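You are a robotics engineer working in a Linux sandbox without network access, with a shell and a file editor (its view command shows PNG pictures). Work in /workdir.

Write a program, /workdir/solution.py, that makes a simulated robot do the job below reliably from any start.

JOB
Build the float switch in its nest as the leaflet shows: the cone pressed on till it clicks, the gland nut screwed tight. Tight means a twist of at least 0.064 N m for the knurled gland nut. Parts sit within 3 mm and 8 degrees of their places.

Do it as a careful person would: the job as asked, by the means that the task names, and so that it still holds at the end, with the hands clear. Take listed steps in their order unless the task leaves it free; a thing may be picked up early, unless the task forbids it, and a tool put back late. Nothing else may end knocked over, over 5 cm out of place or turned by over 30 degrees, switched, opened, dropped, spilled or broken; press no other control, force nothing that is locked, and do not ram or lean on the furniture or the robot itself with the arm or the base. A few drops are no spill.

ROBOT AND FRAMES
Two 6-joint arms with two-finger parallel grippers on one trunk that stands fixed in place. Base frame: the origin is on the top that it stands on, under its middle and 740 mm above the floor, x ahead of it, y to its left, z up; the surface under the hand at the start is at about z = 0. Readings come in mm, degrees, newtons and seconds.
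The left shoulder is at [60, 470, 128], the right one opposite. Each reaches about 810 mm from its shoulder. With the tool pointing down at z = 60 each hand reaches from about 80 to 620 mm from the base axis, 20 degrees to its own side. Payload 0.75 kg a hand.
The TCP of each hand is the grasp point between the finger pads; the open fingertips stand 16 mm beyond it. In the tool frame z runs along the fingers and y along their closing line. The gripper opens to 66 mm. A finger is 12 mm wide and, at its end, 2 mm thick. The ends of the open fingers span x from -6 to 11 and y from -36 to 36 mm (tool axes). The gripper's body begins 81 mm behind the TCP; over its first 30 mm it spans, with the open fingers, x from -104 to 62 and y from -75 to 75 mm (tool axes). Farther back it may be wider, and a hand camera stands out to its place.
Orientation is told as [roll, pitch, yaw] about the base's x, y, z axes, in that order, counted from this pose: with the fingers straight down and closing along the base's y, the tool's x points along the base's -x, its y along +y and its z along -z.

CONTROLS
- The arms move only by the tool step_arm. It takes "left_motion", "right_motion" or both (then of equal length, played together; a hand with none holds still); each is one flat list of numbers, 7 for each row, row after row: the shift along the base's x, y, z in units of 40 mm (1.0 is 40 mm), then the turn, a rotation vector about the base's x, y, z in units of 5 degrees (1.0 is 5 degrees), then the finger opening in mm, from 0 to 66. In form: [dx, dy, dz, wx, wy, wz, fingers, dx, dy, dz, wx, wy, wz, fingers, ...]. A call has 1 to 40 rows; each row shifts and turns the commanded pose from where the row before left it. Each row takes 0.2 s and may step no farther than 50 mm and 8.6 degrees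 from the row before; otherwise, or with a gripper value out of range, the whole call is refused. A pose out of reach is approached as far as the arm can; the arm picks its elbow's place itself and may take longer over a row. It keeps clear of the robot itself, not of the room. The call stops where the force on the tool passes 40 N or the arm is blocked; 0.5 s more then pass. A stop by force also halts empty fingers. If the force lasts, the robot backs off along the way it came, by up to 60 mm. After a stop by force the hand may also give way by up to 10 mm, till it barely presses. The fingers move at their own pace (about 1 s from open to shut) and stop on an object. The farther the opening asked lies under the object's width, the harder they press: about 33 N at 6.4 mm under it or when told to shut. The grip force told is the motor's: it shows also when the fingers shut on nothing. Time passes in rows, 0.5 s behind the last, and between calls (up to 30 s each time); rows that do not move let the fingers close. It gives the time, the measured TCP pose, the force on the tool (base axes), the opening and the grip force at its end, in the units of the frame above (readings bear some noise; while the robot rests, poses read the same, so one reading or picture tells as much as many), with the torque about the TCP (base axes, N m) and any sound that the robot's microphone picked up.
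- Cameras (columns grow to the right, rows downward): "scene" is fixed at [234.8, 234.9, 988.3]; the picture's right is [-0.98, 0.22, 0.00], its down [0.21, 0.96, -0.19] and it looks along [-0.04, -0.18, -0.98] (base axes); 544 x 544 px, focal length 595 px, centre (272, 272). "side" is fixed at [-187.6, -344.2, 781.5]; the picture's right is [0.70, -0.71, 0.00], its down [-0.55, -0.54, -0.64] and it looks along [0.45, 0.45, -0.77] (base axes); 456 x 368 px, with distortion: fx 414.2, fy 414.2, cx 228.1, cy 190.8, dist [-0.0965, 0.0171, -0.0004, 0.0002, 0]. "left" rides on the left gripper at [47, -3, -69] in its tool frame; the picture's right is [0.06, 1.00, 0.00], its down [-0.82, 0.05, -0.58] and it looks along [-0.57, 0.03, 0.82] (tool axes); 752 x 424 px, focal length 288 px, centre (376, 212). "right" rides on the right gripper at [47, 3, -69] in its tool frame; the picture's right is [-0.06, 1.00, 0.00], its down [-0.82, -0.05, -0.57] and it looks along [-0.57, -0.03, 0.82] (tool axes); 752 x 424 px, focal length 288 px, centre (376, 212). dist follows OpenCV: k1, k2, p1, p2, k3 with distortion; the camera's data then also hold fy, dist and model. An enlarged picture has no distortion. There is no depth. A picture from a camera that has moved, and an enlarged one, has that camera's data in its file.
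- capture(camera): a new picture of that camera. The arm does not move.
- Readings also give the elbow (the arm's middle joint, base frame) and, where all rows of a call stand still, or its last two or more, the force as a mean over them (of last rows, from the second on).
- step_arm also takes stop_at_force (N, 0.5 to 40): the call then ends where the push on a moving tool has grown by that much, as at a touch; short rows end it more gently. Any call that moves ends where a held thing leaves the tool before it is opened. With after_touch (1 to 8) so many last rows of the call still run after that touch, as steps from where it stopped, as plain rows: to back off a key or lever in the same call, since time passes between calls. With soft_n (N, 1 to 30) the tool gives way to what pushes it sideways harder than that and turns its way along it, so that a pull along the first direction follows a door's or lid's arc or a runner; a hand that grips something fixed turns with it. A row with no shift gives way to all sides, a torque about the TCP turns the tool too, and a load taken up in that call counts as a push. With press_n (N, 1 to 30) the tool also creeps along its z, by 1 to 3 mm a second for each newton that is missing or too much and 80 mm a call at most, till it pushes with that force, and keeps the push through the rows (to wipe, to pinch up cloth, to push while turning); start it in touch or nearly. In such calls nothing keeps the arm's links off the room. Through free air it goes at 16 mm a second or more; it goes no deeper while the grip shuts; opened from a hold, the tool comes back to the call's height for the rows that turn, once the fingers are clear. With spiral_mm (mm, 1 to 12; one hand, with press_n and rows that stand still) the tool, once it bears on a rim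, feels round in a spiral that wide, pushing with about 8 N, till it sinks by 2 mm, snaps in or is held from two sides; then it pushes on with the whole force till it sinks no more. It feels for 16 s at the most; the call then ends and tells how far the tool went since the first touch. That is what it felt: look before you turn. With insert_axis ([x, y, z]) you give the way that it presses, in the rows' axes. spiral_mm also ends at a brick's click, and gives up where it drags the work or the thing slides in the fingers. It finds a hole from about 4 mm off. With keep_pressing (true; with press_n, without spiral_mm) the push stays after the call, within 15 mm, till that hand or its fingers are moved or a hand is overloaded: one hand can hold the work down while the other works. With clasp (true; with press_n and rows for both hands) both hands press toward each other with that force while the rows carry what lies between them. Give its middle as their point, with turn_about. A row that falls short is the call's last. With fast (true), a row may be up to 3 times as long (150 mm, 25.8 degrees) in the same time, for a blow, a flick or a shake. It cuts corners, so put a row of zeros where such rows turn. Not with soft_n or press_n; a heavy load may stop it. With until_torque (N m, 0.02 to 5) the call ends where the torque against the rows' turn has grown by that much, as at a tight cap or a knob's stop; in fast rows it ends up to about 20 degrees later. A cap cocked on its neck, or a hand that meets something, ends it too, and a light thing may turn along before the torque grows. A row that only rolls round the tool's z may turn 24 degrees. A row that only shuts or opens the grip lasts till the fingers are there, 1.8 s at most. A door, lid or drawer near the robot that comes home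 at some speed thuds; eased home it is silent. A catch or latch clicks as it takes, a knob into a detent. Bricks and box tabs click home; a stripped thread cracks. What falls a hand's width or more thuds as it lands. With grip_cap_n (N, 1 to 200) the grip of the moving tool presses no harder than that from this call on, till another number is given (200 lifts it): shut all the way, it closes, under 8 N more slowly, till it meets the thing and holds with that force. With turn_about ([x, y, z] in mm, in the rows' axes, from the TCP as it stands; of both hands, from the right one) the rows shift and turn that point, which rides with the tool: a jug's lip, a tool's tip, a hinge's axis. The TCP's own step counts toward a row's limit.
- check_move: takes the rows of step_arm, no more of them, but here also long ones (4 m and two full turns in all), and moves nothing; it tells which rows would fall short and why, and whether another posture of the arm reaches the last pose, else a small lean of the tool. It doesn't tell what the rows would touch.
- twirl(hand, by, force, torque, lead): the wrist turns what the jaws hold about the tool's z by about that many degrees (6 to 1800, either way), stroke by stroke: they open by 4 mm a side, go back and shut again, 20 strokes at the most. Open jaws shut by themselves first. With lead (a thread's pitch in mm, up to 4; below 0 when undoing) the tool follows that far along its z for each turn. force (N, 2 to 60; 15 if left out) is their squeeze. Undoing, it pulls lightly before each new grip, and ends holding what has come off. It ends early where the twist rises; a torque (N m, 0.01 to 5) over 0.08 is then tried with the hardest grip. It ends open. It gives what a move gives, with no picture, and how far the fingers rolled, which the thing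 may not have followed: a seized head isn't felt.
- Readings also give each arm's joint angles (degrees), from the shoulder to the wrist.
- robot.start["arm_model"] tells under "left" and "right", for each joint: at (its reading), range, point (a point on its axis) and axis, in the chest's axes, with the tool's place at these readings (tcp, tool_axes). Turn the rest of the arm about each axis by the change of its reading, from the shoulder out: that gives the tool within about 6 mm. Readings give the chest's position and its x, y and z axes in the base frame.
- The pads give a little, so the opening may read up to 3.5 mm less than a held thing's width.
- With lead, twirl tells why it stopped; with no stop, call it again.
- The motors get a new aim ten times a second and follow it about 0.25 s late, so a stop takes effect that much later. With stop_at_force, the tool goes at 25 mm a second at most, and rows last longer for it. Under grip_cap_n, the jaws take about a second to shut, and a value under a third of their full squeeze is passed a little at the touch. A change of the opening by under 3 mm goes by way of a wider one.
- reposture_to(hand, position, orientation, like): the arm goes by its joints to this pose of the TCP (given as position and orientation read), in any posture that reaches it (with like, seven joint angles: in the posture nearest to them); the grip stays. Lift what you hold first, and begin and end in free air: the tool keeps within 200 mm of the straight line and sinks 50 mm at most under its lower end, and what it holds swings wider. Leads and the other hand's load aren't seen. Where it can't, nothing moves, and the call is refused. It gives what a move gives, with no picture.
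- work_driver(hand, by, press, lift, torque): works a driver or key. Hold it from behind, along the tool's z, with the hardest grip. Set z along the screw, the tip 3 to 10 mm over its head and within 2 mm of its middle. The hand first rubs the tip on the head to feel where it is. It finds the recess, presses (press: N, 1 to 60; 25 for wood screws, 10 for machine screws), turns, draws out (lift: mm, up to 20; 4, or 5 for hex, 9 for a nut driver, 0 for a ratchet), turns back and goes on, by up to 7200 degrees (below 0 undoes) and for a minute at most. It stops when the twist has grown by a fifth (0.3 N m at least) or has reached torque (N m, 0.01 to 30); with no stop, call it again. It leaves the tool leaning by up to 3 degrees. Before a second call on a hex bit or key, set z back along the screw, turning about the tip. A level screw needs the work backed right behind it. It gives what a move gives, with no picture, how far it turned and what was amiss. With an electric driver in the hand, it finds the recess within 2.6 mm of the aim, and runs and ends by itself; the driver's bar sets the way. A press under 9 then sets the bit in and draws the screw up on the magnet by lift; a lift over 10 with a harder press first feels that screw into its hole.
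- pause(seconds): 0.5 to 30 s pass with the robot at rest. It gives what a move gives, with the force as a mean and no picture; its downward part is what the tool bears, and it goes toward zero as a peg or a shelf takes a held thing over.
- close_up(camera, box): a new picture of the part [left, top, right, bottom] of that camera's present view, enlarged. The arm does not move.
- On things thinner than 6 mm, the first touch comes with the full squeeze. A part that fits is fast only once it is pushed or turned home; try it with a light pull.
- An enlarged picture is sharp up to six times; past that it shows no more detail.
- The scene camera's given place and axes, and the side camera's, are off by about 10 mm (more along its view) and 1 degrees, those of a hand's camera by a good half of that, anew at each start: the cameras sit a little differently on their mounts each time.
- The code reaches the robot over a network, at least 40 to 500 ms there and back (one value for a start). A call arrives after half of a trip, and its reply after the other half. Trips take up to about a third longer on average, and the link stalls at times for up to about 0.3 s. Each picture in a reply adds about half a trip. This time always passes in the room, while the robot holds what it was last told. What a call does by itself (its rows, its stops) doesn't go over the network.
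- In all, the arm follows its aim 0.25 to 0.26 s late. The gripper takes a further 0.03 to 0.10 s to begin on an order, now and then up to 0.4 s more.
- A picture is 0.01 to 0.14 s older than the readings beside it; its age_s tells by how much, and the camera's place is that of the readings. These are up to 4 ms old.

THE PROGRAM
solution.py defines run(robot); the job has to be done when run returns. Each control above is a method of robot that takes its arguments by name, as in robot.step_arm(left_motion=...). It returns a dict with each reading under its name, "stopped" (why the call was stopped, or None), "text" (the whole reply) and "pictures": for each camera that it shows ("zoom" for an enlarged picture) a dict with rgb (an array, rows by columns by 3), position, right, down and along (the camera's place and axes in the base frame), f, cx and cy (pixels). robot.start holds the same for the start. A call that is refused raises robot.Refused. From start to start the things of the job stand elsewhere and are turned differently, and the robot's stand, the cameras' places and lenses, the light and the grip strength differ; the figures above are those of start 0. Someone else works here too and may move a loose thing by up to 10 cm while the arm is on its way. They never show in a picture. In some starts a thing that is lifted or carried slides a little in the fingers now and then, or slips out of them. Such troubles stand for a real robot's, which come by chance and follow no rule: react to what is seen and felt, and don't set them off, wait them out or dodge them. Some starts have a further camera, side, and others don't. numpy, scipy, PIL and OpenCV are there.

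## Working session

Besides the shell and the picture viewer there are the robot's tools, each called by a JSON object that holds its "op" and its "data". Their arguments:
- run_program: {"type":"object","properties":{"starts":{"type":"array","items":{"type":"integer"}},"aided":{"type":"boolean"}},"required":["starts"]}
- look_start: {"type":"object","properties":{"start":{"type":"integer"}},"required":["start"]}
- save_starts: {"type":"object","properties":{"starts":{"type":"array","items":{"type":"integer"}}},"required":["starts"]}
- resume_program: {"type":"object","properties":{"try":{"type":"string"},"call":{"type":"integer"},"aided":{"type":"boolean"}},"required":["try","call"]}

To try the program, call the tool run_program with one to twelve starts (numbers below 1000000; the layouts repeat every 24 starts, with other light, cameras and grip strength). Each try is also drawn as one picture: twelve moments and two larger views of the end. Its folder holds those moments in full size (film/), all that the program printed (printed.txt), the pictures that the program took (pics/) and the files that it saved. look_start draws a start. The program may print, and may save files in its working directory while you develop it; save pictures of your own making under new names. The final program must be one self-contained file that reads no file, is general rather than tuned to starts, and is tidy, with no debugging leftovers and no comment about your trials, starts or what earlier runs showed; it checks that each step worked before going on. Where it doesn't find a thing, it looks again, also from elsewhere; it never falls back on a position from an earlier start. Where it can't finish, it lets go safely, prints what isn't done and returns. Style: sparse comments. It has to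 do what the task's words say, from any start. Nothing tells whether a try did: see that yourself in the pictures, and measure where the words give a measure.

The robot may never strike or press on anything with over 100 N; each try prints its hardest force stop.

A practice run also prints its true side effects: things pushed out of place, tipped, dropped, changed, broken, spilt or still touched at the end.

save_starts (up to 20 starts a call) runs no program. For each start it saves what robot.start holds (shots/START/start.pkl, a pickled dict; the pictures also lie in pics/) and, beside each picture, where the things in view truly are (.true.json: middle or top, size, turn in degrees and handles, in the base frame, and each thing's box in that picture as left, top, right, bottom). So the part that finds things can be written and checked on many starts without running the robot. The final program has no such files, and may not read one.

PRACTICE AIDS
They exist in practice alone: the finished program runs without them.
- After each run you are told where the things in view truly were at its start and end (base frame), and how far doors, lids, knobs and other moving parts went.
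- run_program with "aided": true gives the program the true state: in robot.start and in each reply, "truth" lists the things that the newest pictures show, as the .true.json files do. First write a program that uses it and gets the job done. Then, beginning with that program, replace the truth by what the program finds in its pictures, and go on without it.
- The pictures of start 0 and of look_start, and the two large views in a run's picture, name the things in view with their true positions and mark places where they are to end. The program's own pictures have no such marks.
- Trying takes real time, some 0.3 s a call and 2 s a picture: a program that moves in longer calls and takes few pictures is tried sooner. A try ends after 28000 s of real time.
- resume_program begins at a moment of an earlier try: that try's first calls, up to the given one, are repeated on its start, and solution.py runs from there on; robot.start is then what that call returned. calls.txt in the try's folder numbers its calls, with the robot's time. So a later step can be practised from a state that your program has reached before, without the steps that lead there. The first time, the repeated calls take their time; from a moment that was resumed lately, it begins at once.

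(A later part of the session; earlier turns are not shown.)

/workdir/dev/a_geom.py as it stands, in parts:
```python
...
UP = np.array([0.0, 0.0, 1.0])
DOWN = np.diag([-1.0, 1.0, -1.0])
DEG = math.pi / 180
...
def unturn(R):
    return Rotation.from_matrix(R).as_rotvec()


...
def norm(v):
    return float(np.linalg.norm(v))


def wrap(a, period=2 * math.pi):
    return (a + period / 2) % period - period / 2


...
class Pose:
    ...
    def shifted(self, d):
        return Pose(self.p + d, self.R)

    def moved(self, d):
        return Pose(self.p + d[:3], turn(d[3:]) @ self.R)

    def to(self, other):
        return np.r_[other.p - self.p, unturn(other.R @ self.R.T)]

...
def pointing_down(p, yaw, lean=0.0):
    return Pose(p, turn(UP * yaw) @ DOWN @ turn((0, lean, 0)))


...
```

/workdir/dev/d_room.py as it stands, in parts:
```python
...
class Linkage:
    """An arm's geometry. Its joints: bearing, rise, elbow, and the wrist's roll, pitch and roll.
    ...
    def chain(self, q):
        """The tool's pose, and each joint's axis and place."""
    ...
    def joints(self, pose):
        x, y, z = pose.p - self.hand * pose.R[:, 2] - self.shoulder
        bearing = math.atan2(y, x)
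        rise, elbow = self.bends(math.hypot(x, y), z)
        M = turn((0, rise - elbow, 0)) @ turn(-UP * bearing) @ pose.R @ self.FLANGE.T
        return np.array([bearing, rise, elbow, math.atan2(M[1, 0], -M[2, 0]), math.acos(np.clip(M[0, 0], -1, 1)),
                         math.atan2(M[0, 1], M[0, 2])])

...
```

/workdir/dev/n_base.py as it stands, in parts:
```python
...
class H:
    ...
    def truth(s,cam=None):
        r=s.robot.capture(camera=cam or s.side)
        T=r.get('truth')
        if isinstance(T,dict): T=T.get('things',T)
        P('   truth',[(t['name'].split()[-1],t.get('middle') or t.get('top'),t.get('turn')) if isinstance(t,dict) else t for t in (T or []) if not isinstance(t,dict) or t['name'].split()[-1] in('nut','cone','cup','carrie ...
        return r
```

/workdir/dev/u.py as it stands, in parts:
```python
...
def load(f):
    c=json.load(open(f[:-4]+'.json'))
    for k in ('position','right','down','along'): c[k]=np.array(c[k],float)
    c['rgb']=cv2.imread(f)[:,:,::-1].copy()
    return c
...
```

{"op": "resume_program", "data": {"try": "014_start23", "call": 272, "aided": true}}

```text
start 23: the program ran to its end; ended at 552 s after 59 calls; force stops 0; side effects: fs nut is still touched; picture: runs/016_start23/film.png
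truly, at the start (base frame, mm): float cup middle [110.0, -56.0, 25.0], turned 130.0 degrees; ball guide middle [161.0, 285.0, 25.0], turned -83.0 degrees; steel ball middle [192.0, -115.0, 10.0], turned -170.0 degrees; microswitch carrier middle [281.0, 21.0, 13.0], turned 50.0 degrees; float gasket middle [118.0, 161.0, 4.0], turned 167.0 degrees; float cone middle [264.0, 357.0, 30.0], turned 177.0 degrees; knurled gland nut middle [218.0, 149.0, 11.0], turned 64.0 degrees; ball rest middle [200.0, -170.0, 6.0], turned 90.0 degrees
truly, at the end (base frame, mm): float cup middle [151.0, 69.0, 33.0], turned -97.0 degrees; ball guide middle [150.0, 69.0, 36.0], turned 40.0 degrees; steel ball middle [151.0, 69.0, 21.0], turned -30.0 degrees; microswitch carrier middle [151.0, 69.0, 66.0], turned -134.0 degrees; float gasket middle [151.0, 69.0, 46.0], turned -59.0 degrees; float cone middle [151.0, 69.0, 81.0], turned -98.0 degrees; knurled gland nut middle [151.0, 69.0, 118.0], turned 54.0 degrees; ball rest middle [200.0, -170.0, 6.0], turned 90.0 degrees; leaflet middle [-164.0, 54.0, 133.0], turned 91.0 degrees
```

```bash
cd /workdir; cut -c1-200 runs/016_start23/log.txt; sed -i "s/t.get('middle') or t.get('top'),t.get('turn')/t['centre'],t['yaw'],t['tilt']/" dev/n_base.py
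```

```text
start      t 458.5 p [152.4  61.9 129.9] o [-1.  -1.8 14.6] roll 93.1 F [ 0.8  5.3 -8. ] M [-0.07 -0.09 -0.02] gap 23.4 33.1 
[{'name': 'float cup', 'centre': [150.0, 69.0, 38.0], 'size': [59.0, 59.0, 50.0], 'yaw': 127.0, 'tilt': 1, 'foot_top_z': [13.0, 64.0]}, {'name': 'ball guide', 'centre': [150.0, 69.0, 41.0], 'size': [2
down       t 460.6 p [151.9  61.4 130.6] o [-1.2 -1.8 14.6] roll 93.2 F [ 0.19  4.26 -6.44] M [ 0.09 -0.05  0.  ] gap 23.4 32.9 
down       t 462.2 p [151.7  61.2 131. ] o [-1.2 -1.8 14.5] roll 93.2 F [ 0.72  0.58 -3.46] M [ 0.37  0.   -0.05] gap 23.4 33.4 
down       t 463.7 p [151.5  60.6 131.3] o [-1.4 -1.8 14.6] roll 93.3 F [ 1.01 -2.   -1.37] M [ 0.69  0.11 -0.01] gap 23.4 33.1 
down       t 465.2 p [151.4  60.4 131.1] o [-1.5 -1.8 14.6] roll 93.3 F [ 2.11 -7.36  3.02] M [ 0.73  0.13 -0.04] gap 23.5 32.4 
down       t 466.7 p [151.3  60.2 131. ] o [-1.6 -1.8 14.6] roll 93.3 F [ 1.42 -5.2   2.08] M [ 0.7   0.11 -0.02] gap 23.5 32.9 
down       t 468.2 p [151.3  59.8 130.8] o [-1.7 -1.8 14.5] roll 93.3 F [ 1.23 -4.76  2.68] M [ 0.75  0.1  -0.05] gap 23.5 32.9 
   truth [('cup', None, None), ('carrier', None, None), ('cone', None, None), ('nut', None, None)]
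turn       t 470.6 p [152.1  62.2 130.2] o [ -1.   -0.7 -25.2] roll 51.9 F [-1.36  9.18 -6.39] M [-0.04 -0.27 -0.01] gap 23.5 33.0 
turn       t 472.3 p [149.8  60.9 135.2] o [ -1.2   0.1 -65.3] roll 11.4 F [-3.04 11.9  -4.99] M [-0.28 -0.14  0.  ] gap 23.5 32.8 
turn       t 474.0 p [151.3  61.1 135.4] o [  -1.6    1.6 -105.1] roll -28.2 F [-2.69 12.25 -5.74] M [-0.28 -0.01  0.06] gap 23.5 33.3 
turn       t 475.7 p [151.2  60.7 135. ] o [  -2.5    2.2 -144.9] roll -66.8 F [-2.   11.56 -4.78] M [-0.21 -0.01  0.05] gap 23.5 33.2 
turn       t 477.5 p [151.4  60.1 134.7] o [ -4.   2. 175.] roll -105.5 F [-1.13  7.48 -2.7 ] M [0.26 0.09 0.07] gap 23.5 33.1 
turn       t 479.2 p [152.1  56.9 129.7] o [ -5.1   1.  134.8] roll -144.5 F [  2.47 -10.49   1.81] M [ 0.17 -0.02  0.02] gap 23.5 32.9 
   truth [('cup', None, None), ('carrier', None, None), ('cone', None, None), ('nut', None, None)]
open       t 481.5 p [151.6  58.1 129.5] o [ -5.3   0.8 134.6] roll -144.6 F [ 0.85 -5.1  -0.32] M [0.14 0.   0.05] gap 32.5 0.1 
   truth [('cup', None, None), ('carrier', None, None), ('cone', None, None), ('nut', None, None)]
back       t 486.0 p [151.6  58.5 127.9] o [-3.6 -1.3 54.5] roll 134.5 F [ 0.5 -2.  -3.2] M [-0.29  0.01  0.02] gap 32.5 0.2 
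shut       t 487.7 p [151.4  59.4 128.3] o [-3.6 -1.7 54.5] roll 134.6 F [ 0.41  0.24 -0.66] M [-0.32  0.03 -0.03] gap 23.5 33.2 
   truth [('cup', None, None), ('carrier', None, None), ('cone', None, None), ('nut', None, None)]
turn       t 490.0 p [150.1  58.5 127.9] o [-1.9 -1.6 14.5] roll 93.4 F [ 0.53 -4.85  1.19] M [0.56 0.   0.03] gap 23.4 32.2 
turn       t 491.8 p [150.4  61.3 128.9] o [ -1.   -0.4 -25.5] roll 51.8 F [-1.72  7.95 -0.18] M [-0.05 -0.13  0.02] gap 23.4 32.7 
turn       t 493.5 p [152.9  62.5 132.8] o [ -0.8   0.3 -65.2] roll 11.2 F [-1.7  13.96 -4.74] M [-0.01 -0.34  0.05] gap 23.4 32.5 
turn       t 495.2 p [154.5  61.4 133.6] o [  -1.2    1.8 -105. ] roll -28.3 F [-1.01 12.98 -5.69] M [-0.2  -0.22  0.03] gap 23.4 32.6 
turn       t 496.9 p [153.4  60.7 133.9] o [  -2.3    2.4 -145.1] roll -67.0 F [-0.96 12.01 -4.86] M [-0.33 -0.16  0.05] gap 23.4 33.0 
turn       t 498.6 p [151.8  59.6 134.9] o [ -3.8   2.3 174.9] roll -105.5 F [-0.18  6.59 -1.16] M [0.22 0.05 0.05] gap 23.4 32.8 
turn       t 500.3 p [151.9  57.1 130.4] o [ -5.2   0.9 135. ] roll -144.2 F [ 1.98 -8.06  1.87] M [0.2  0.09 0.03] gap 23.4 32.6 
   truth [('cup', None, None), ('carrier', None, None), ('cone', None, None), ('nut', None, None)]
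open       t 502.7 p [151.7  57.4 128.9] o [ -5.1   1.  134.7] roll -144.4 F [ 1.89 -8.87  1.91] M [0.19 0.   0.06] gap 32.4 0.0 
   truth [('cup', None, None), ('carrier', None, None), ('cone', None, None), ('nut', None, None)]
back       t 507.2 p [151.2  58.2 126.3] o [-3.8 -1.5 54.4] roll 134.6 F [ 0.2 -1.8 -3.4] M [-0.27  0.02  0.  ] gap 32.4 0.1 
shut       t 508.9 p [151.   58.2 126.5] o [-3.7 -1.5 54.4] roll 134.6 F [ 0.44 -2.78 -0.61] M [-0.2  -0.08  0.  ] gap 23.6 33.2 
   truth [('cup', None, None), ('carrier', None, None), ('cone', None, None), ('nut', None, None)]
turn       t 511.2 p [150.1  58.2 126.3] o [-1.9 -1.7 14.5] roll 93.5 F [ 0.93 -6.12  0.94] M [ 0.01 -0.09  0.01] gap 23.6 32.8 
turn       t 513.0 p [150.3  61.  126.5] o [ -0.9  -0.7 -25.3] roll 52.2 F [-0.68  6.23 -0.19] M [ 0.12 -0.14  0.05] gap 23.6 32.9 
turn       t 514.7 p [153.4  62.5 131.5] o [ -0.7   0.4 -65.1] roll 11.4 F [-1.24 11.28 -4.11] M [ 0.57 -0.28  0.01] gap 23.6 32.4 
turn       t 516.4 p [153.7  60.9 133.2] o [  -1.3    1.6 -104.7] roll -27.9 F [-1.16 12.64 -4.37] M [-0.26 -0.11  0.03] gap 23.6 33.2 
turn       t 518.1 p [153.2  60.  133.5] o [  -2.1    2.3 -145.2] roll -67.1 F [-0.76 11.92 -3.8 ] M [-0.18 -0.23  0.02] gap 23.6 33.1 
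turn       t 519.8 p [152.5  59.6 133.8] o [ -3.7   2.3 174.8] roll -105.6 F [ 0.3   3.38 -0.26] M [0.2  0.06 0.04] gap 23.6 33.6 
turn       t 521.5 p [152.   57.8 129.4] o [ -5.2   0.9 135. ] roll -144.2 F [ 1.95 -7.83  1.7 ] M [0.22 0.08 0.07] gap 23.6 33.1 
   truth [('cup', None, None), ('carrier', None, None), ('cone', None, None), ('nut', None, None)]
open       t 523.9 p [151.9  57.  129.2] o [ -5.1   1.1 134.7] roll -144.5 F [ 2.03 -9.22  2.62] M [0.27 0.03 0.03] gap 31.6 0.1 
   truth [('cup', None, None), ('carrier', None, None), ('cone', None, None), ('nut', None, None)]
back       t 528.4 p [151.4  58.6 125.1] o [-3.6 -1.4 54.4] roll 134.5 F [ 0.5  1.  -4. ] M [-0.22 -0.04 -0.04] gap 31.6 0.1 
shut       t 530.1 p [150.5  59.2 125.6] o [-3.6 -1.7 54.4] roll 134.7 F [ 0.01  2.   -0.9 ] M [-0.26  0.   -0.04] gap 23.8 32.5 
   truth [('cup', None, None), ('carrier', None, None), ('cone', None, None), ('nut', None, None)]
turn       t 532.4 p [150.   58.9 125. ] o [-1.9 -1.4 14.5] roll 93.3 F [ 0.61 -8.32  2.52] M [0.31 0.   0.  ] gap 23.8 32.7 
turn       t 534.1 p [150.9  61.8 126.1] o [ -0.8  -0.6 -25.4] roll 51.9 F [-1.79  8.49 -0.26] M [-0.1  -0.17  0.05] gap 23.8 33.4 
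turn       t 535.8 p [153.4  62.9 129.5] o [ -0.6   0.5 -65.1] roll 11.4 F [-1.85 14.18 -5.47] M [ 0.02 -0.35  0.05] gap 23.8 33.4 
turn       t 537.6 p [154.1  60.9 132.4] o [  -1.3    1.6 -105.1] roll -28.3 F [-0.65 10.74 -2.73] M [ 0.36 -0.03  0.03] gap 23.8 33.1 
turn       t 539.3 p [153.3  60.2 132.3] o [  -2.2    2.2 -145. ] roll -66.9 F [-0.72 10.76 -3.03] M [-0.18 -0.11  0.05] gap 23.8 33.7 
turn       t 541.0 p [152.   59.2 132.7] o [ -3.7   2.3 174.9] roll -105.5 F [0.59 2.54 0.33] M [0.18 0.07 0.07] gap 23.8 32.6 
turn       t 542.7 p [152.1  56.6 128.4] o [ -5.    1.  134.5] roll -144.7 F [ 2.2  -8.12  1.86] M [0.26 0.01 0.09] gap 23.8 33.0 
   truth [('cup', None, None), ('carrier', None, None), ('cone', None, None), ('nut', None, None)]
open       t 545.0 p [151.8  57.1 128.3] o [ -5.1   0.9 134.5] roll -144.7 F [ 1.04 -2.05 -0.57] M [-0.27 -0.01 -0.03] gap 31.7 0.0 
   truth [('cup', None, None), ('carrier', None, None), ('cone', None, None), ('nut', None, None)]
back       t 549.7 p [151.2  59.2 123.2] o [-3.6 -1.7 54.5] roll 134.7 F [ 1.5 -3.4 -1. ] M [0.17 0.06 0.02] gap 31.7 0.1 
shut       t 551.4 p [150.9  58.8 123.3] o [-3.7 -1.6 54.5] roll 134.8 F [ 1.4  -4.93  0.17] M [0.24 0.07 0.02] gap 23.6 32.9 
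   truth [('cup', None, None), ('carrier', None, None), ('cone', None, None), ('nut', None, None)]
```

```bash
cd /workdir; sed -n 128,166p runs/014_start23/log.txt | cut -c1-200; cat dev/e6.py; cut -c1-200 runs/015_start23/log.txt | head -70
```

```text
hold gasket [ 0.    0.   -0.05  0.04  0.25 -0.  ] 0.6068498604518043
miss [-0.54  1.28  0.14  0.04 -0.01 -0.39]
   [66] cup sup 0.72 n 281 loc 0.00 at [148.11  69.22   8.94] tilt [ 0.07 -0.24] yaw 89
onto cup [-0.4  -0.36  0.94  0.24  0.07 -0.  ] 0.7213021228595441
   [67] gasket sup 0.61 n 447 loc 0.00 at [ 1.24  0.18 15.8 ] tilt [-1.34 -0.31] yaw 120
hold gasket [ 0.01 -0.01 -0.02 -0.07  0.11  0.  ] 0.6053752440536232
miss [ 0.34  0.01  0.37 -0.73 -0.21  0.06]
in gasket [-0.13 -0.26 -1.56  0.29  0.05  0.05] [-0.1 -4.3  5. ] 58.6
   [68] gasket sup 0.66 n 154 loc 0.00 at [147.91  68.97  42.68] tilt [-0.02 -1.11] yaw 0
placed gasket [-0.25 -0.04 -0.46  1.11 -0.02  0.  ] 0.6595435329334813
== cone 99.65249633789062 left 10.0 0.0 [ 1.35  1.05  0.64 -3.2   1.23 -2.91]
   [69] cone sup 0.84 n 225 loc 0.86 at [258.57 357.13   0.9 ] tilt [-0.35 -0.23] yaw -1
   [70] cone sup 0.81 n 284 loc 0.93 at [258.11 355.87   1.01] tilt [-0.36 -0.17] yaw -1
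gripped cone 13.7 miss [ 0.21 -0.26 -0.31 -0.   -0.   -0.  ]
   [71] cup sup 0.00 n 0 loc 0.00 at [146.31  69.25   8.  ] tilt [0. 0.] yaw 90
onto cup [0. 0. 0. 0. 0. 0.] 0.0
   [72] cone sup 0.78 n 203 loc 0.00 at [ 1.19 -0.36 67.06] tilt [0.45 0.35] yaw -169
hold cone [ 0.02 -0.2  -0.26  0.17 -0.31  0.  ] 0.7807678937840472
   [73] cup sup 0.00 n 0 loc 0.00 at [146.31  69.25   8.  ] tilt [0. 0.] yaw 90
onto cup [0. 0. 0. 0. 0. 0.] 0.0
   [74] cone sup 0.82 n 204 loc 0.00 at [ 1.13 -0.35 67.1 ] tilt [0.53 0.37] yaw -169
hold cone [-0.05  0.01  0.04  0.02 -0.08  0.  ] 0.8182098229149497
miss [ 0.29 -0.64  0.7  -0.07 -0.06 -0.11]
   [75] cup sup 0.00 n 0 loc 0.00 at [146.31  69.25   8.  ] tilt [0. 0.] yaw 90
onto cup [0. 0. 0. 0. 0. 0.] 0.0
   [76] cone sup 0.83 n 204 loc 0.00 at [ 1.14 -0.31 67.08] tilt [0.55 0.33] yaw -169
hold cone [ 0.    0.04 -0.02 -0.05 -0.02 -0.  ] 0.8256342085561876
miss [ 0.24 -0.44 -1.55 -0.22 -0.07 -0.19]
   >> None ['heard: snap']
in cone [-0.31  0.99 -1.49  0.35  0.24  0.22] [ 0.5 -5.6 12.4] 13.7
press [-0.53  1.39 -1.49  0.49  0.24  0.22] [-0.4 -5.5 17.4] 13.7
press [-0.58  2.18 -1.45  0.98  0.34  0.2 ] [ 0.7 -4.5 21. ] 13.7
press [-0.91  2.37 -1.41  1.33  0.42  0.19] [ 0.2 -3.6 24.1] 13.7
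press [-1.45  2.76 -0.58  1.68  0.51  0.17] [ 0.4 -1.9 25.7] 13.8
press [-1.59  2.94 -0.14  1.96  0.67  0.15] [ 0.2 -2.  33.1] 13.8
press [-1.72  2.84 -0.11  2.38  0.69  0.14] [-0.3 -0.7 39.2] 13.8
   [77] cone sup 0.81 n 207 loc 0.00 at [147.06  68.22  51.44] tilt [-0.15 -0.08] yaw -50
placed cone [ 0.75 -1.04  1.44  0.08 -0.15  0.  ] 0.8097801650909114
== nut 29.96349334716797 left 29.999999999999996 0.0 [ 1.09  1.04  0.66 -3.29  1.22 -3.39]
def run(robot):
    out=[]
    for side,P in (('left',[250,120,130]),):
        a=Arm(robot,side); L=a.linkage; cmd=Pose(a.told.p, DOWN)
        def go(qs,still=0,tag=''):
            nonlocal cmd
            rows=[]
            for q in qs:
                n=L.chain(q)[0]; s=cmd.to(n); cmd=n; rows.append([*s[:3]/40,*s[3:]/(5*DEG),66])
            r=a.send(rows+a.still(still)); out.append((tag,L.joints(cmd)/DEG,a.q/DEG,a.told.p,r['clock']))
        def wait():
            r=a.read(robot.pause(seconds=0.5)); out.append(('wait',L.joints(cmd)/DEG,a.q/DEG,a.told.p,r['clock']))
        def line(dq,n,tag,still=0):
            q=L.joints(cmd); go([q+dq*(k+1)/n for k in range(n)],still,tag)
        line(L.joints(pointing_down(P,-60*DEG))-L.joints(cmd),8,'move',1); wait(); wait()
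        e5=np.eye(6)[5]
        for d in (120,-120,-120,120): line(e5*d*DEG,6,'roll',1)
        for j,ds in ((4,(.5,.2,.2,-.2,-.2,-.2,.1,.1,.1,.1)),(1,(-1,-.2,-.2,1,1,.2,.2)),(2,(1,.2,.2,-.6,-.2,-.2)),(0,(.5,.1,.1,-.3,-.1,-.1))):
            for k,d in enumerate(ds):
                line(np.eye(6)[j]*d*DEG,1,f'j{j} {d}',0)
                if k%3==0: wait()
    pickle.dump(out,open('log.pkl','wb'))
```

```bash
cd /workdir; cat > dev/e_arm.py <<'EOF'
# ---------------------------------------------------------------- moving an arm

class Arm:
    """Drives one arm in true poses: its joints' zero offsets, their play and their softness are made up for."""
    STIFFNESS = np.array([43, 265, 227, 10, 37, 10.4])

    def __init__(self, robot, side):
        self.robot, self.side = robot, side
        self.linkage = Linkage(robot.start["arm_model"][side], np.array(robot.start["chest position"]))
        self.offsets, self.slack, self.strain = np.zeros((3, 6))
        self.opening = 66.0
        self.held, self.hold = None, None
        self.read(robot.start)
        self.command = Pose(self.told.p, DOWN if norm(unturn(self.told.R @ DOWN)) < 3 * DEG else self.told.R)

    def read_pose(self, told):
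        self.told, self.q = told, self.linkage.joints(told)

    def read(self, reply):
        R = Rotation.from_euler("xyz", reply[self.side + "_orientation"], degrees=True).as_matrix() @ DOWN
        self.read_pose(Pose(reply[self.side + "_position"], R))
        self.gap, self.force = reply[self.side + "_finger_gap"], np.array(reply[self.side + "_force"])
        self.moment = np.array(reply[self.side + "_moment"])
        return reply

    @property
    def pose(self):
        return self.linkage.chain(self.q + self.offsets)[0]

    @property
    def stance(self):
        return self.linkage.stance(self.pose)

    @property
    def lag(self):
        return wrap(self.linkage.joints(self.command) - self.q)

    def play(self, q):
        radius = self.linkage.upper * math.cos(q[1]) + self.linkage.fore * math.cos(q[1] - q[2])
        return np.array([0.12, radius / 480, 0.3, 0.06, 0.08, 0.06]) * DEG

    def rows_to(self, orders):
        """The rows that lead the joints' commands through orders, each with the command that it leaves."""
        rows, last = [], self.command
        for order in orders:
            aim = self.linkage.chain(order)[0]
            step = last.to(aim)
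            rolls = norm(step[:3]) < 0.3 and norm(np.cross(step[3:], aim.R[:, 2])) < 0.1 * DEG
            count = math.ceil(max(norm(step[:3]) / 48, norm(step[3:]) / (22 if rolls else 8.4) / DEG, 1e-6))
            rows += [[*step[:3] / 40 / count, *step[3:] / (5 * DEG) / count, self.opening]] * count
            last = aim
        return rows

    def send(self, rows, **options):
        for k in range(0, len(rows), 40):
            motion = [float(v) for row in rows[k:k + 40] for v in row]
            reply = self.read(self.robot.step_arm(**{self.side + "_motion": motion}, **options))
            for row in rows[k:k + 40]:
                self.command = self.command.moved(np.array(row[:6]) * np.repeat([40, 5 * DEG], 3))
            if reply["stopped"]:
                self.command, self.slack, self.strain = self.told, np.zeros(6), np.zeros(6)
                break
        return reply

    def still(self, count):
        return [[0] * 6 + [self.opening]] * count

    def steer(self, goals, **options):
        """Moves the joints through goals, given as their readings."""
        orders, q, sag = [], self.q, self.lag - self.slack
        for goal in goals:
            goal = q + wrap(goal - q)
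            self.slack = np.where(np.abs(goal - q) > 0.02 * DEG, np.sign(goal - q) * self.play(goal), self.slack)
            orders.append(goal + sag + self.slack)
            q = goal
        return self.send(self.rows_to(orders) + self.still(1), **options)

    def glide(self, poses, **options):
        return self.steer([self.linkage.joints(pose) - self.offsets for pose in poses], **options)

    def straight(self, goal, pace=10.0, **options):
        """Moves in a line, by pace mm a row at most."""
        start = self.pose
        step = start.to(goal)
        count = math.ceil(max(norm(step[:3]) / pace, norm(step[3:]) / (6 * DEG), 1e-6))
        return self.glide([start.moved(step * (k + 1) / count) for k in range(count)], **options)

    def jacobian(self):
        tool, axes, places = self.linkage.chain(self.q + self.offsets)
        return np.hstack([np.cross(axes, tool.p - places), axes]).T

    def nudge(self, shift, pace=10.0, joints=(0, 1, 2)):
        """Shifts the tool a little while the wrist, which moves in jerks, keeps still."""
        change, rows = np.zeros(6), slice(len(joints))
        change[list(joints)] = np.linalg.solve(self.jacobian()[rows][:, joints], shift[rows])
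        count = math.ceil(norm(shift) / pace + 1e-6)
        return self.steer([self.q + change * (k + 1) / count for k in range(count)])

    def path(self, corners, goal):
        """Poses a row apart along corner stances, slow at each corner, from the present pose to goal."""
        stances = []
        for a, b in zip(corners, corners[1:]):
            d = np.abs(b - a)
            twist = math.hypot(b[0] + b[3] - a[0] - a[3], 2 * d[4])
            span = max(math.hypot(d[0] * max(a[1], b[1]), *d[1:3]) / 34, twist / (7.5 * DEG))
            count = math.ceil(span + 2.5)
            speeds = np.minimum(np.minimum(np.arange(count), np.arange(count)[::-1]) + 0.7, 3)
            stances += list(a + np.outer(np.cumsum(speeds) / speeds.sum(), b - a))
        first, final = self.linkage.pose(corners[0]).to(self.pose), self.linkage.pose(corners[-1]).to(goal)
        shares = (np.arange(len(stances)) + 1) / len(stances)
        return [self.linkage.pose(s).moved((1 - t) * first + t * final) for s, t in zip(stances, shares)]

    def settle(self, goal, tolerance=0.5, at=(0, 0, 0)):
        """Closes in on goal, above all with the point at (in the tool's frame)."""
        for _ in range(6):
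            miss, twist = goal(at) - self.pose(at), norm(self.pose.to(goal)[3:])
            level = abs(miss[2]) < 0.6 + tolerance
            if twist > 1.1 * DEG or norm(miss) > 5:
                self.straight(goal)
            elif norm(miss[:2]) > tolerance or not level:
                self.nudge(miss, joints=(0, 2) if level else (0, 1, 2))
            else:
                return True
        return False

    def bear(self, force, roll=0.0, pace=4.0):
        """Changes the downward push (N) of a tool that rests on something, then rolls it."""
        strain = self.jacobian()[2] * -force / 1000 / self.STIFFNESS
        order, change = self.q + self.lag, strain - self.strain
        count = math.ceil(norm(self.jacobian()[:3] @ change) / pace)
        orders = [order + change * (k + 1) / count for k in range(count)]
        steps = math.ceil(abs(roll) / (21 * DEG))
        orders += [order + change + np.eye(6)[5] * roll * (k + 1) / steps for k in range(steps)]
        self.strain = strain
        return self.send(self.rows_to(orders) + self.still(1))

    def set_fingers(self, opening, **options):
        self.opening = opening
        return self.send(self.still(3), **options)
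EOF
cat > dev/n_lib.py <<'EOF'
import pickle
np.set_printoptions(precision=2, suppress=True, linewidth=200)
out=open('log.txt','w',buffering=1)
def P(*a): print(*a,file=out)
def mk(robot):
    s=pickle.load(open('/workdir/shots/23/start.pkl','rb')); robot.start['arm_model']=s['arm_model']
    a=Arm(robot,'left'); a.offsets=np.array([1.09,1.04,0.66,-3.29,1.22,-3.39])*DEG; a.opening=0
    return a
def show(a,r,tag):
    extra=[l for l in r['text'].split('\n') if not l.startswith(('left_','right_','chest','clock','left joints allow','right joints allow'))]
    P(f"{tag:6s} t{r['clock']:.0f} p",a.pose.p,'tilt',a.pose.R[:2,2]/DEG,f'q6 {a.q[5]/DEG:.1f} lag',a.lag/DEG,'F',a.force,'Mz',a.moment[2],'gap',a.gap,extra or '')
def truth(robot):
    T=robot.capture(camera='left').get('truth') or []
    P('     truth',*[(t['name'].split()[-1],t['centre'],t['foot_top_z'],t['yaw'],t['tilt']) for t in T if t['name'].split()[-1] in('nut','cone','cup')])
EOF
cat > dev/n2.py <<'EOF'
def run(robot):
    a=mk(robot); truth(robot)
    show(a,a.set_fingers(34),'open'); truth(robot)
    a.command=a.linkage.chain(a.q+np.array([0,.6,0,0,-.55,0])*DEG)[0]
    show(a,a.straight(a.pose.shifted(UP*3)),'up')
    r0=a.lag.copy(); P('roll',a.stance[3]/DEG)
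    show(a,a.bear(0,180*DEG),'roll'); show(a,a.bear(0,-235*DEG),'roll');P('roll',a.stance[3]/DEG)
    yaw=a.stance[0]+a.stance[3]
    z=108
    for stroke in range(4):
        goal=pointing_down([146.9,68.7,z+4+16],yaw)
        P(a.settle(goal.shifted(UP*2),0.5)); show(a,a.nudge(goal.p-a.pose.p),'at')
        show(a,a.set_fingers(0),'shut'); truth(robot)
        show(a,a.bear(8),'press'); truth(robot)
        for k in range(5):
            show(a,a.bear(8,60*DEG),'turn'); truth(robot)
        show(a,a.bear(0),'ease')
        show(a,a.set_fingers(34),'open'); truth(robot)
        show(a,a.bear(0,-300*DEG),'back'); z-=1.2
EOF
cat dev/a_geom.py dev/b_models.py dev/d_room.py dev/e_arm.py dev/n_lib.py dev/n2.py > solution.py
```

```text
(no output)
```

{"op": "resume_program", "data": {"try": "014_start23", "call": 272, "aided": true}}

```text
start 23: the program ran to its end; ended at 603 s after 101 calls; force stops 0; side effects: none; picture: runs/017_start23/film.png
truly, at the start (base frame, mm): float cup middle [110.0, -56.0, 25.0], turned 130.0 degrees; ball guide middle [161.0, 285.0, 25.0], turned -83.0 degrees; steel ball middle [192.0, -115.0, 10.0], turned -170.0 degrees; microswitch carrier middle [281.0, 21.0, 13.0], turned 50.0 degrees; float gasket middle [118.0, 161.0, 4.0], turned 167.0 degrees; float cone middle [264.0, 357.0, 30.0], turned 177.0 degrees; knurled gland nut middle [218.0, 149.0, 11.0], turned 64.0 degrees; ball rest middle [200.0, -170.0, 6.0], turned 90.0 degrees
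truly, at the end (base frame, mm): float cup middle [150.0, 71.0, 33.0], turned 120.0 degrees; float gasket middle [150.0, 71.0, 46.0], turned 158.0 degrees; float cone middle [150.0, 71.0, 80.0], turned 119.0 degrees; knurled gland nut middle [150.0, 71.0, 115.0], turned -73.0 degrees; ball rest middle [200.0, -170.0, 6.0], turned 90.0 degrees; leaflet middle [-164.0, 54.0, 133.0], turned 91.0 degrees
```

```bash
cd /workdir; cut -c1-220 $(ls -d runs/* | tail -1)/log.txt
```

```text
     truth ('cup', [150.0, 69.0, 38.0], [13.0, 64.0], 127.0, 1) ('cone', [151.0, 69.0, 86.0], [55.0, 116.0], 126.0, 1) ('nut', [151.0, 69.0, 125.0], [114.0, 136.0], 54.0, 1)
open   t461 p [146.52  67.8  134.86] tilt [-1.22 -0.55] q6 -93.3 lag [ 0.19 -0.07  0.07 -0.01  0.05  0.09] F [ 0.9  0.1 -4.1] Mz 0.0 gap 34.4 
     truth ('cup', [150.0, 69.0, 33.0], [8.0, 58.0], 126.0, 0) ('cone', [150.0, 69.0, 80.0], [50.0, 110.0], 126.0, 0) ('nut', [150.0, 69.0, 120.0], [109.0, 131.0], 53.0, 0)
up     t463 p [145.93  65.37 145.17] tilt [-1.17 -1.88] q6 -93.3 lag [ 0.04  0.72  0.07  0.25 -0.28  0.02] F [-0.5 -1.4 -3.7] Mz 0.0 gap 34.4 
roll 97.87434601272471
roll   t466 p [146.7   66.55 158.45] tilt [-1.16  0.11] q6 86.4 lag [ 0.12  1.3   3.49 -0.24 -5.05  0.3 ] F [-0.6  8.1 -1.6] Mz 0.07 gap 34.4 
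roll   t469 p [147.07  65.12 149.37] tilt [ 0.35 -1.54] q6 -149.2 lag [ 0.65  0.64  0.8  -1.37 -1.08  0.83] F [ 1.6 -1.6 -2.8] Mz -0.03 gap 34.4 
roll 152.54008583130167
True
at     t477 p [147.42  68.78 130.2 ] tilt [ 0.08 -0.26] q6 -149.3 lag [ 0.71 -1.19  0.48 -1.4  -0.94  1.15] F [0.7 2.5 1.9] Mz -0.01 gap 34.4 
shut   t479 p [147.13  68.27 129.54] tilt [ 0.02 -0.13] q6 -149.3 lag [ 0.75 -0.99  0.63 -1.37 -1.03  1.17] F [-1.1  3.9  1.6] Mz 0.02 gap 23.5 
     truth ('cup', [150.0, 69.0, 33.0], [8.0, 59.0], 126.0, 1) ('cone', [151.0, 69.0, 81.0], [50.0, 111.0], 126.0, 1) ('nut', [151.0, 69.0, 120.0], [109.0, 131.0], 53.0, 1)
press  t481 p [146.84  68.19 129.41] tilt [ 0.12 -0.16] q6 -149.4 lag [ 0.83 -1.72  1.16 -1.45 -0.94  1.18] F [-1.8  4.   9. ] Mz -0.01 gap 23.5 
     truth ('cup', [150.0, 69.0, 33.0], [8.0, 58.0], 126.0, 0) ('cone', [150.0, 69.0, 80.0], [50.0, 111.0], 126.0, 0) ('nut', [151.0, 69.0, 120.0], [108.0, 131.0], 53.0, 1)
turn   t484 p [146.97  67.91 129.04] tilt [-1.56 -0.79] q6 -88.2 lag [-0.05 -1.8   0.96  0.39 -0.57  0.  ] F [-0.3  0.7 10.9] Mz 0.01 gap 23.5 
     truth ('cup', [150.0, 69.0, 33.0], [8.0, 58.0], 126.0, 0) ('cone', [150.0, 69.0, 80.0], [50.0, 110.0], 125.0, 0) ('nut', [150.0, 69.0, 119.0], [108.0, 130.0], -7.0, 0)
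turn   t487 p [148.01  69.19 128.85] tilt [-2.86  0.01] q6 -27.0 lag [-0.75 -1.28  1.63  1.76 -1.84 -1.2 ] F [-1.2  5.6  7.7] Mz -0.02 gap 23.5 
     truth ('cup', [150.0, 69.0, 33.0], [8.0, 59.0], 125.0, 1) ('cone', [151.0, 70.0, 81.0], [50.0, 111.0], 125.0, 1) ('nut', [151.0, 70.0, 119.0], [108.0, 131.0], -67.0, 1)
turn   t489 p [149.92  69.52 129.  ] tilt [-2.6   1.82] q6 32.2 lag [-0.69 -0.18  3.22  1.21 -4.07 -0.38] F [-1.6  8.2  5.6] Mz 0.02 gap 23.5 
     truth ('cup', [150.0, 70.0, 34.0], [7.0, 60.0], 123.0, 2) ('cone', [152.0, 71.0, 81.0], [50.0, 112.0], 123.0, 2) ('nut', [153.0, 71.0, 119.0], [108.0, 131.0], -126.0, 2)
turn   t492 p [148.7   68.44 128.69] tilt [-1.33  2.53] q6 91.4 lag [ 0.17  0.24  3.76 -0.29 -4.65  0.46] F [-0.5  1.   6.8] Mz 0.03 gap 23.6 
     truth ('cup', [150.0, 70.0, 34.0], [7.0, 60.0], 122.0, 2) ('cone', [152.0, 70.0, 81.0], [50.0, 112.0], 121.0, 2) ('nut', [153.0, 70.0, 119.0], [108.0, 131.0], 173.0, 2)
turn   t494 p [146.76  67.38 127.89] tilt [0.02 2.01] q6 150.1 lag [ 1.04 -0.13  3.1  -1.71 -3.57  1.75] F [ 1.5 -8.2 16.7] Mz 0.09 gap 23.5 
     truth ('cup', [150.0, 70.0, 33.0], [8.0, 59.0], 121.0, 1) ('cone', [150.0, 69.0, 81.0], [50.0, 111.0], 121.0, 1) ('nut', [151.0, 68.0, 119.0], [107.0, 130.0], 113.0, 1)
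ease   t497 p [146.96  67.28 127.99] tilt [0.03 2.  ] q6 150.3 lag [ 1.02  0.59  2.57 -1.83 -3.46  1.53] F [-2.3  4.4  0.9] Mz 0.0 gap 23.5 
open   t498 p [146.99  66.68 127.58] tilt [0.09 1.78] q6 150.3 lag [ 1.03  0.58  2.47 -1.84 -3.15  1.57] F [ 0.5 -4.2  4.3] Mz 0.03 gap 33.5 
     truth ('cup', [150.0, 70.0, 33.0], [8.0, 58.0], 121.0, 0) ('cone', [150.0, 70.0, 80.0], [50.0, 110.0], 121.0, 0) ('nut', [150.0, 70.0, 118.0], [107.0, 129.0], 113.0, 0)
back   t503 p [148.04  68.06 118.54] tilt [-0.33  1.25] q6 -149.0 lag [ 0.6   0.57  0.67 -1.31 -0.93  0.84] F [ 1.4 -2.8 -3.4] Mz 0.0 gap 33.5 
False
at     t512 p [145.93  69.56 126.96] tilt [-0.1   0.12] q6 -149.1 lag [ 0.7  -1.07  1.08 -1.49 -0.95  1.13] F [ 1.1 -2.4  5. ] Mz -0.02 gap 33.5 
shut   t514 p [145.92  69.74 126.08] tilt [-0.16  0.24] q6 -149.1 lag [ 0.68 -0.97  1.04 -1.46 -0.95  1.1 ] F [0.5 1.1 4.2] Mz 0.0 gap 23.8 
     truth ('cup', [150.0, 70.0, 33.0], [8.0, 58.0], 121.0, 0) ('cone', [150.0, 70.0, 80.0], [50.0, 110.0], 121.0, 0) ('nut', [150.0, 70.0, 118.0], [107.0, 129.0], 113.0, 0)
press  t516 p [145.82  69.84 125.98] tilt [-0.16  0.24] q6 -149.1 lag [ 0.69 -1.7   1.58 -1.44 -0.94  1.12] F [ 0.9 -2.9 14.4] Mz 0.03 gap 23.8 
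     truth ('cup', [150.0, 70.0, 33.0], [8.0, 58.0], 121.0, 0) ('cone', [150.0, 70.0, 80.0], [50.0, 110.0], 121.0, 0) ('nut', [150.0, 71.0, 118.0], [107.0, 129.0], 113.0, 0)
turn   t519 p [145.87  69.71 125.42] tilt [-1.52 -0.48] q6 -88.1 lag [-0.03 -1.9   1.17  0.1  -0.34  0.07] F [  2.1 -10.3  17.2] Mz 0.03 gap 23.8 
     truth ('cup', [150.0, 70.0, 33.0], [8.0, 58.0], 121.0, 0) ('cone', [149.0, 71.0, 80.0], [50.0, 110.0], 121.0, 0) ('nut', [149.0, 71.0, 118.0], [107.0, 129.0], 52.0, 0)
turn   t522 p [146.19  71.86 125.57] tilt [-3.04  0.38] q6 -27.0 lag [-0.77 -1.51  1.71  1.64 -1.7  -1.04] F [-0.9  5.3  8.5] Mz 0.09 gap 23.8 
     truth ('cup', [149.0, 71.0, 33.0], [7.0, 59.0], 121.0, 1) ('cone', [150.0, 72.0, 81.0], [50.0, 112.0], 120.0, 1) ('nut', [150.0, 73.0, 118.0], [107.0, 129.0], -8.0, 1)
turn   t524 p [148.49  72.08 125.24] tilt [-2.84  2.32] q6 32.6 lag [-0.77 -0.26  3.41  1.14 -4.04 -0.56] F [0.7 6.2 8.2] Mz 0.07 gap 23.8 
     truth ('cup', [150.0, 71.0, 34.0], [7.0, 60.0], 121.0, 2) ('cone', [151.0, 72.0, 81.0], [50.0, 112.0], 120.0, 2) ('nut', [152.0, 73.0, 118.0], [106.0, 130.0], -68.0, 2)
turn   t527 p [146.49  70.49 124.56] tilt [-1.68  2.78] q6 91.2 lag [ 0.13  0.09  3.78 -0.17 -4.3   0.78] F [-0.5  3.7  7.6] Mz -0.01 gap 23.8 
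     truth ('cup', [150.0, 71.0, 33.0], [8.0, 59.0], 121.0, 1) ('cone', [150.0, 71.0, 80.0], [50.0, 111.0], 120.0, 1) ('nut', [150.0, 72.0, 117.0], [106.0, 129.0], -130.0, 1)
turn   t529 p [145.74  69.22 123.57] tilt [-0.28  2.52] q6 150.3 lag [ 0.89 -0.03  3.44 -1.66 -3.52  1.67] F [  2.7 -11.1  16.4] Mz 0.1 gap 23.5 
     truth ('cup', [150.0, 71.0, 33.0], [8.0, 58.0], 121.0, 0) ('cone', [149.0, 71.0, 80.0], [50.0, 110.0], 121.0, 0) ('nut', [149.0, 71.0, 117.0], [106.0, 128.0], 169.0, 0)
ease   t532 p [145.65  69.23 123.55] tilt [-0.21  2.43] q6 150.5 lag [ 0.93  0.61  2.78 -1.87 -3.26  1.54] F [ 2.7 -9.3  9.9] Mz 0.03 gap 23.5 
open   t533 p [145.33  70.42 122.06] tilt [-0.26  2.65] q6 150.5 lag [ 0.94  0.61  2.48 -1.87 -3.18  1.54] F [ 0.9 -6.4  3.2] Mz -0.01 gap 33.5 
     truth ('cup', [150.0, 71.0, 33.0], [8.0, 58.0], 121.0, 0) ('cone', [150.0, 71.0, 80.0], [50.0, 110.0], 120.0, 0) ('nut', [150.0, 71.0, 117.0], [106.0, 128.0], 168.0, 0)
back   t538 p [144.71  71.42 113.52] tilt [-0.62  2.21] q6 -149.0 lag [ 0.78  0.65  0.85 -1.42 -1.15  1.02] F [ 1.9 -7.5 -0.9] Mz 0.0 gap 33.5 
True
at     t544 p [146.57  68.26 125.46] tilt [0.03 0.18] q6 -149.1 lag [ 0.68 -0.92  1.02 -1.38 -0.78  1.1 ] F [-0.2 -0.3  2.6] Mz -0.04 gap 33.5 
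shut   t545 p [146.25  68.96 124.58] tilt [0.01 0.39] q6 -149.0 lag [ 0.71 -0.87  0.91 -1.4  -0.84  1.04] F [0.2 3.9 0.6] Mz -0.03 gap 23.8 
     truth ('cup', [150.0, 71.0, 33.0], [8.0, 58.0], 121.0, 0) ('cone', [150.0, 70.0, 80.0], [50.0, 111.0], 121.0, 0) ('nut', [150.0, 70.0, 117.0], [106.0, 128.0], 168.0, 0)
press  t548 p [145.87  69.08 124.25] tilt [0.13 0.46] q6 -149.2 lag [ 0.82 -1.58  1.44 -1.56 -0.84  1.2 ] F [ 0.9 -7.6 15.3] Mz 0.04 gap 23.8 
     truth ('cup', [150.0, 71.0, 33.0], [8.0, 58.0], 121.0, 0) ('cone', [150.0, 71.0, 80.0], [50.0, 110.0], 121.0, 0) ('nut', [150.0, 71.0, 117.0], [106.0, 128.0], 168.0, 0)
turn   t550 p [145.49  69.21 123.95] tilt [-1.48 -0.16] q6 -88.0 lag [ 0.04 -1.76  1.1   0.19 -0.44  0.04] F [ 0.9 -5.4 14.9] Mz 0.02 gap 23.8 
     truth ('cup', [150.0, 70.0, 33.0], [8.0, 58.0], 121.0, 0) ('cone', [150.0, 70.0, 80.0], [50.0, 110.0], 120.0, 0) ('nut', [150.0, 70.0, 117.0], [106.0, 128.0], 109.0, 0)
turn   t552 p [146.2   71.77 123.95] tilt [-2.88  0.67] q6 -27.1 lag [-0.71 -1.46  1.48  1.65 -1.68 -0.86] F [-1.1  8.1  7.8] Mz 0.07 gap 23.8 
     truth ('cup', [150.0, 71.0, 33.0], [8.0, 59.0], 121.0, 1) ('cone', [150.0, 72.0, 81.0], [50.0, 111.0], 120.0, 1) ('nut', [150.0, 72.0, 117.0], [105.0, 128.0], 50.0, 1)
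turn   t555 p [148.81  71.71 123.71] tilt [-2.54  2.55] q6 32.5 lag [-0.69 -0.21  3.21  1.02 -3.95 -0.54] F [-0.2  6.5  6.3] Mz 0.06 gap 23.8 
     truth ('cup', [150.0, 71.0, 34.0], [8.0, 60.0], 121.0, 2) ('cone', [151.0, 72.0, 81.0], [50.0, 112.0], 120.0, 2) ('nut', [152.0, 72.0, 117.0], [105.0, 128.0], -10.0, 2)
turn   t558 p [147.41  70.03 122.92] tilt [-1.33  3.15] q6 91.3 lag [ 0.18  0.27  3.75 -0.39 -4.38  0.71] F [-1.8  4.9  5.5] Mz 0.05 gap 24.1 
     truth ('cup', [150.0, 71.0, 33.0], [8.0, 58.0], 121.0, 0) ('cone', [150.0, 71.0, 80.0], [50.0, 111.0], 120.0, 0) ('nut', [150.0, 71.0, 116.0], [105.0, 127.0], -70.0, 1)
turn   t560 p [146.15  68.73 121.88] tilt [-0.1   2.92] q6 150.4 lag [ 0.93  0.2   3.45 -1.73 -3.69  1.62] F [  2.8 -11.7  14.5] Mz 0.08 gap 23.9 
     truth ('cup', [150.0, 71.0, 33.0], [8.0, 58.0], 121.0, 0) ('cone', [150.0, 71.0, 80.0], [50.0, 110.0], 120.0, 0) ('nut', [149.0, 71.0, 116.0], [105.0, 127.0], -131.0, 0)
ease   t562 p [146.05  68.74 121.97] tilt [-0.09  2.91] q6 150.7 lag [ 0.95  0.88  2.88 -1.83 -3.53  1.35] F [ 0.7 -4.5  6.1] Mz 0.0 gap 23.9 
open   t564 p [145.86  69.33 120.17] tilt [-0.08  2.91] q6 150.6 lag [ 0.96  0.87  2.49 -1.84 -3.17  1.38] F [ 0.8 -8.   2.7] Mz 0.0 gap 33.8 
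     truth ('cup', [150.0, 71.0, 33.0], [8.0, 58.0], 121.0, 0) ('cone', [150.0, 71.0, 80.0], [50.0, 110.0], 120.0, 0) ('nut', [150.0, 71.0, 116.0], [105.0, 127.0], -131.0, 0)
back   t569 p [146.13  71.25 113.26] tilt [-0.37  2.01] q6 -149.0 lag [ 0.65  0.4   0.46 -1.38 -0.78  1.01] F [ 1.1 -3.1 -2.1] Mz -0.02 gap 33.8 
True
at     t577 p [147.25  68.72 125.28] tilt [-0.16 -0.09] q6 -148.8 lag [ 0.93 -1.02  0.95 -1.48 -0.84  1.08] F [-0.3 -3.2  4.1] Mz -0.01 gap 33.8 
shut   t579 p [147.15  69.13 124.88] tilt [-0.12  0.01] q6 -148.9 lag [ 0.96 -1.02  0.87 -1.54 -0.84  1.13] F [-1.1  1.6  2. ] Mz -0.03 gap 23.5 
     truth ('cup', [150.0, 71.0, 33.0], [8.0, 59.0], 121.0, 1) ('cone', [151.0, 70.0, 81.0], [50.0, 111.0], 120.0, 1) ('nut', [151.0, 70.0, 116.0], [105.0, 127.0], -131.0, 1)
press  t581 p [146.64  69.2  124.32] tilt [-0.31  0.07] q6 -148.8 lag [ 0.94 -1.67  1.43 -1.34 -0.86  1.06] F [ 0.8 -3.5 13. ] Mz -0.02 gap 23.5 
     truth ('cup', [150.0, 71.0, 33.0], [8.0, 58.0], 120.0, 0) ('cone', [150.0, 71.0, 80.0], [50.0, 111.0], 120.0, 0) ('nut', [150.0, 71.0, 116.0], [105.0, 127.0], -131.0, 0)
turn   t584 p [146.36  69.71 124.12] tilt [-1.99 -0.69] q6 -87.6 lag [ 0.09 -1.99  0.9   0.57 -0.32 -0.13] F [-0.5 -1.7 13.1] Mz 0.04 gap 23.5 
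     truth ('cup', [150.0, 71.0, 33.0], [8.0, 58.0], 120.0, 0) ('cone', [150.0, 71.0, 80.0], [50.0, 110.0], 120.0, 0) ('nut', [150.0, 71.0, 115.0], [104.0, 126.0], 169.0, 0)
turn   t586 p [147.58  71.67 124.05] tilt [-3.4   0.32] q6 -26.6 lag [-0.69 -1.44  1.63  2.   -1.84 -1.14] F [-2.2  7.   8.1] Mz 0.06 gap 23.5 
     truth ('cup', [150.0, 71.0, 33.0], [8.0, 59.0], 120.0, 1) ('cone', [151.0, 72.0, 81.0], [50.0, 112.0], 119.0, 1) ('nut', [151.0, 72.0, 116.0], [104.0, 127.0], 109.0, 1)
turn   t589 p [150.29  71.13 123.99] tilt [-2.96  2.24] q6 33.0 lag [-0.61 -0.09  3.53  1.23 -4.21 -0.7 ] F [-1.2  7.3  7. ] Mz 0.09 gap 23.5 
     truth ('cup', [151.0, 71.0, 34.0], [8.0, 60.0], 120.0, 2) ('cone', [152.0, 72.0, 81.0], [50.0, 112.0], 119.0, 2) ('nut', [154.0, 72.0, 116.0], [104.0, 127.0], 49.0, 3)
turn   t591 p [148.79  70.16 123.17] tilt [-1.67  2.76] q6 91.7 lag [ 0.27  0.18  3.77 -0.27 -4.43  0.56] F [-0.8 -0.4  7.4] Mz 0.07 gap 23.8 
     truth ('cup', [150.0, 71.0, 33.0], [8.0, 59.0], 120.0, 1) ('cone', [151.0, 71.0, 81.0], [50.0, 111.0], 119.0, 1) ('nut', [152.0, 71.0, 115.0], [104.0, 126.0], -12.0, 1)
turn   t594 p [146.64  68.98 121.91] tilt [-0.42  2.51] q6 150.5 lag [ 1.15  0.04  3.34 -1.62 -3.63  1.73] F [ 0.6 -9.9 16.1] Mz 0.08 gap 23.5 
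     truth ('cup', [150.0, 71.0, 33.0], [8.0, 58.0], 120.0, 0) ('cone', [150.0, 71.0, 80.0], [50.0, 110.0], 119.0, 0) ('nut', [150.0, 71.0, 114.0], [103.0, 125.0], -73.0, 0)
ease   t596 p [146.73  69.06 122.02] tilt [-0.49  2.44] q6 150.7 lag [ 1.09  0.69  2.72 -1.69 -3.44  1.56] F [-0.9 -2.3  4.3] Mz 0.05 gap 23.5 
open   t598 p [147.71  69.45 122.02] tilt [-0.49  2.43] q6 150.8 lag [ 0.95  0.66  2.67 -1.7  -3.42  1.42] F [ 0.3 -2.9  0. ] Mz -0.07 gap 34.6 
     truth ('cup', [150.0, 71.0, 33.0], [8.0, 58.0], 120.0, 0) ('cone', [150.0, 71.0, 80.0], [50.0, 110.0], 119.0, 0) ('nut', [150.0, 71.0, 115.0], [104.0, 126.0], -73.0, 0)
back   t603 p [148.11  71.19 112.89] tilt [-0.56  1.75] q6 -148.7 lag [ 0.74  0.45  0.57 -1.48 -0.86  0.92] F [ 0.2  1.7 -3.5] Mz -0.04 gap 34.6 
```

```bash
cd /workdir; cat > dev/n3.py <<'EOF'
def run(robot):
    a=mk(robot)
    show(a,a.set_fingers(34),'open')
    a.command=a.linkage.chain(a.q+np.array([0,1.6,-.3,0,-.85,0])*DEG)[0]
    show(a,a.straight(a.pose.shifted(UP*3)),'up')
    show(a,a.bear(0,180*DEG),'roll'); show(a,a.bear(0,-240*DEG),'roll');P('roll',a.stance[3]/DEG)
    yaw=a.stance[0]+a.stance[3]
    z=108.5
    for stroke in range(8):
        goal=pointing_down([146.9,68.7,z+4+16],yaw)
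        if stroke==0: P(a.settle(goal.shifted(UP*2),0.5))
        show(a,a.nudge(goal.p-a.pose.p),'at')
        a.set_fingers(0)
        show(a,a.bear(10),'press')
        n=2 if stroke<4 else 10
        for k in range(n):
            r=a.bear(10,300/n*DEG); show(a,r,'turn')
            if stroke>=4 and k%2: truth(robot)
        a.bear(0)
        a.set_fingers(34)
        if stroke<4: truth(robot)
        show(a,a.bear(0,-300*DEG),'back'); z=max(z-1.25,100)
EOF
cat dev/a_geom.py dev/b_models.py dev/d_room.py dev/e_arm.py dev/n_lib.py dev/n3.py > solution.py
```

```text
(no output)
```

{"op": "resume_program", "data": {"try": "014_start23", "call": 272, "aided": true}}

```text
start 23: the program ran to its end; ended at 682 s after 130 calls; force stops 0; side effects: none; picture: runs/018_start23/film.png
truly, at the start (base frame, mm): float cup middle [110.0, -56.0, 25.0], turned 130.0 degrees; ball guide middle [161.0, 285.0, 25.0], turned -83.0 degrees; steel ball middle [192.0, -115.0, 10.0], turned -170.0 degrees; microswitch carrier middle [281.0, 21.0, 13.0], turned 50.0 degrees; float gasket middle [118.0, 161.0, 4.0], turned 167.0 degrees; float cone middle [264.0, 357.0, 30.0], turned 177.0 degrees; knurled gland nut middle [218.0, 149.0, 11.0], turned 64.0 degrees; ball rest middle [200.0, -170.0, 6.0], turned 90.0 degrees
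truly, at the end (base frame, mm): float cup middle [150.0, 69.0, 33.0], turned -143.0 degrees; float gasket middle [149.0, 69.0, 46.0], turned -105.0 degrees; float cone middle [150.0, 69.0, 80.0], turned -144.0 degrees; knurled gland nut middle [150.0, 69.0, 111.0], turned 170.0 degrees; ball rest middle [200.0, -170.0, 6.0], turned 90.0 degrees; leaflet middle [-164.0, 54.0, 133.0], turned 91.0 degrees
```

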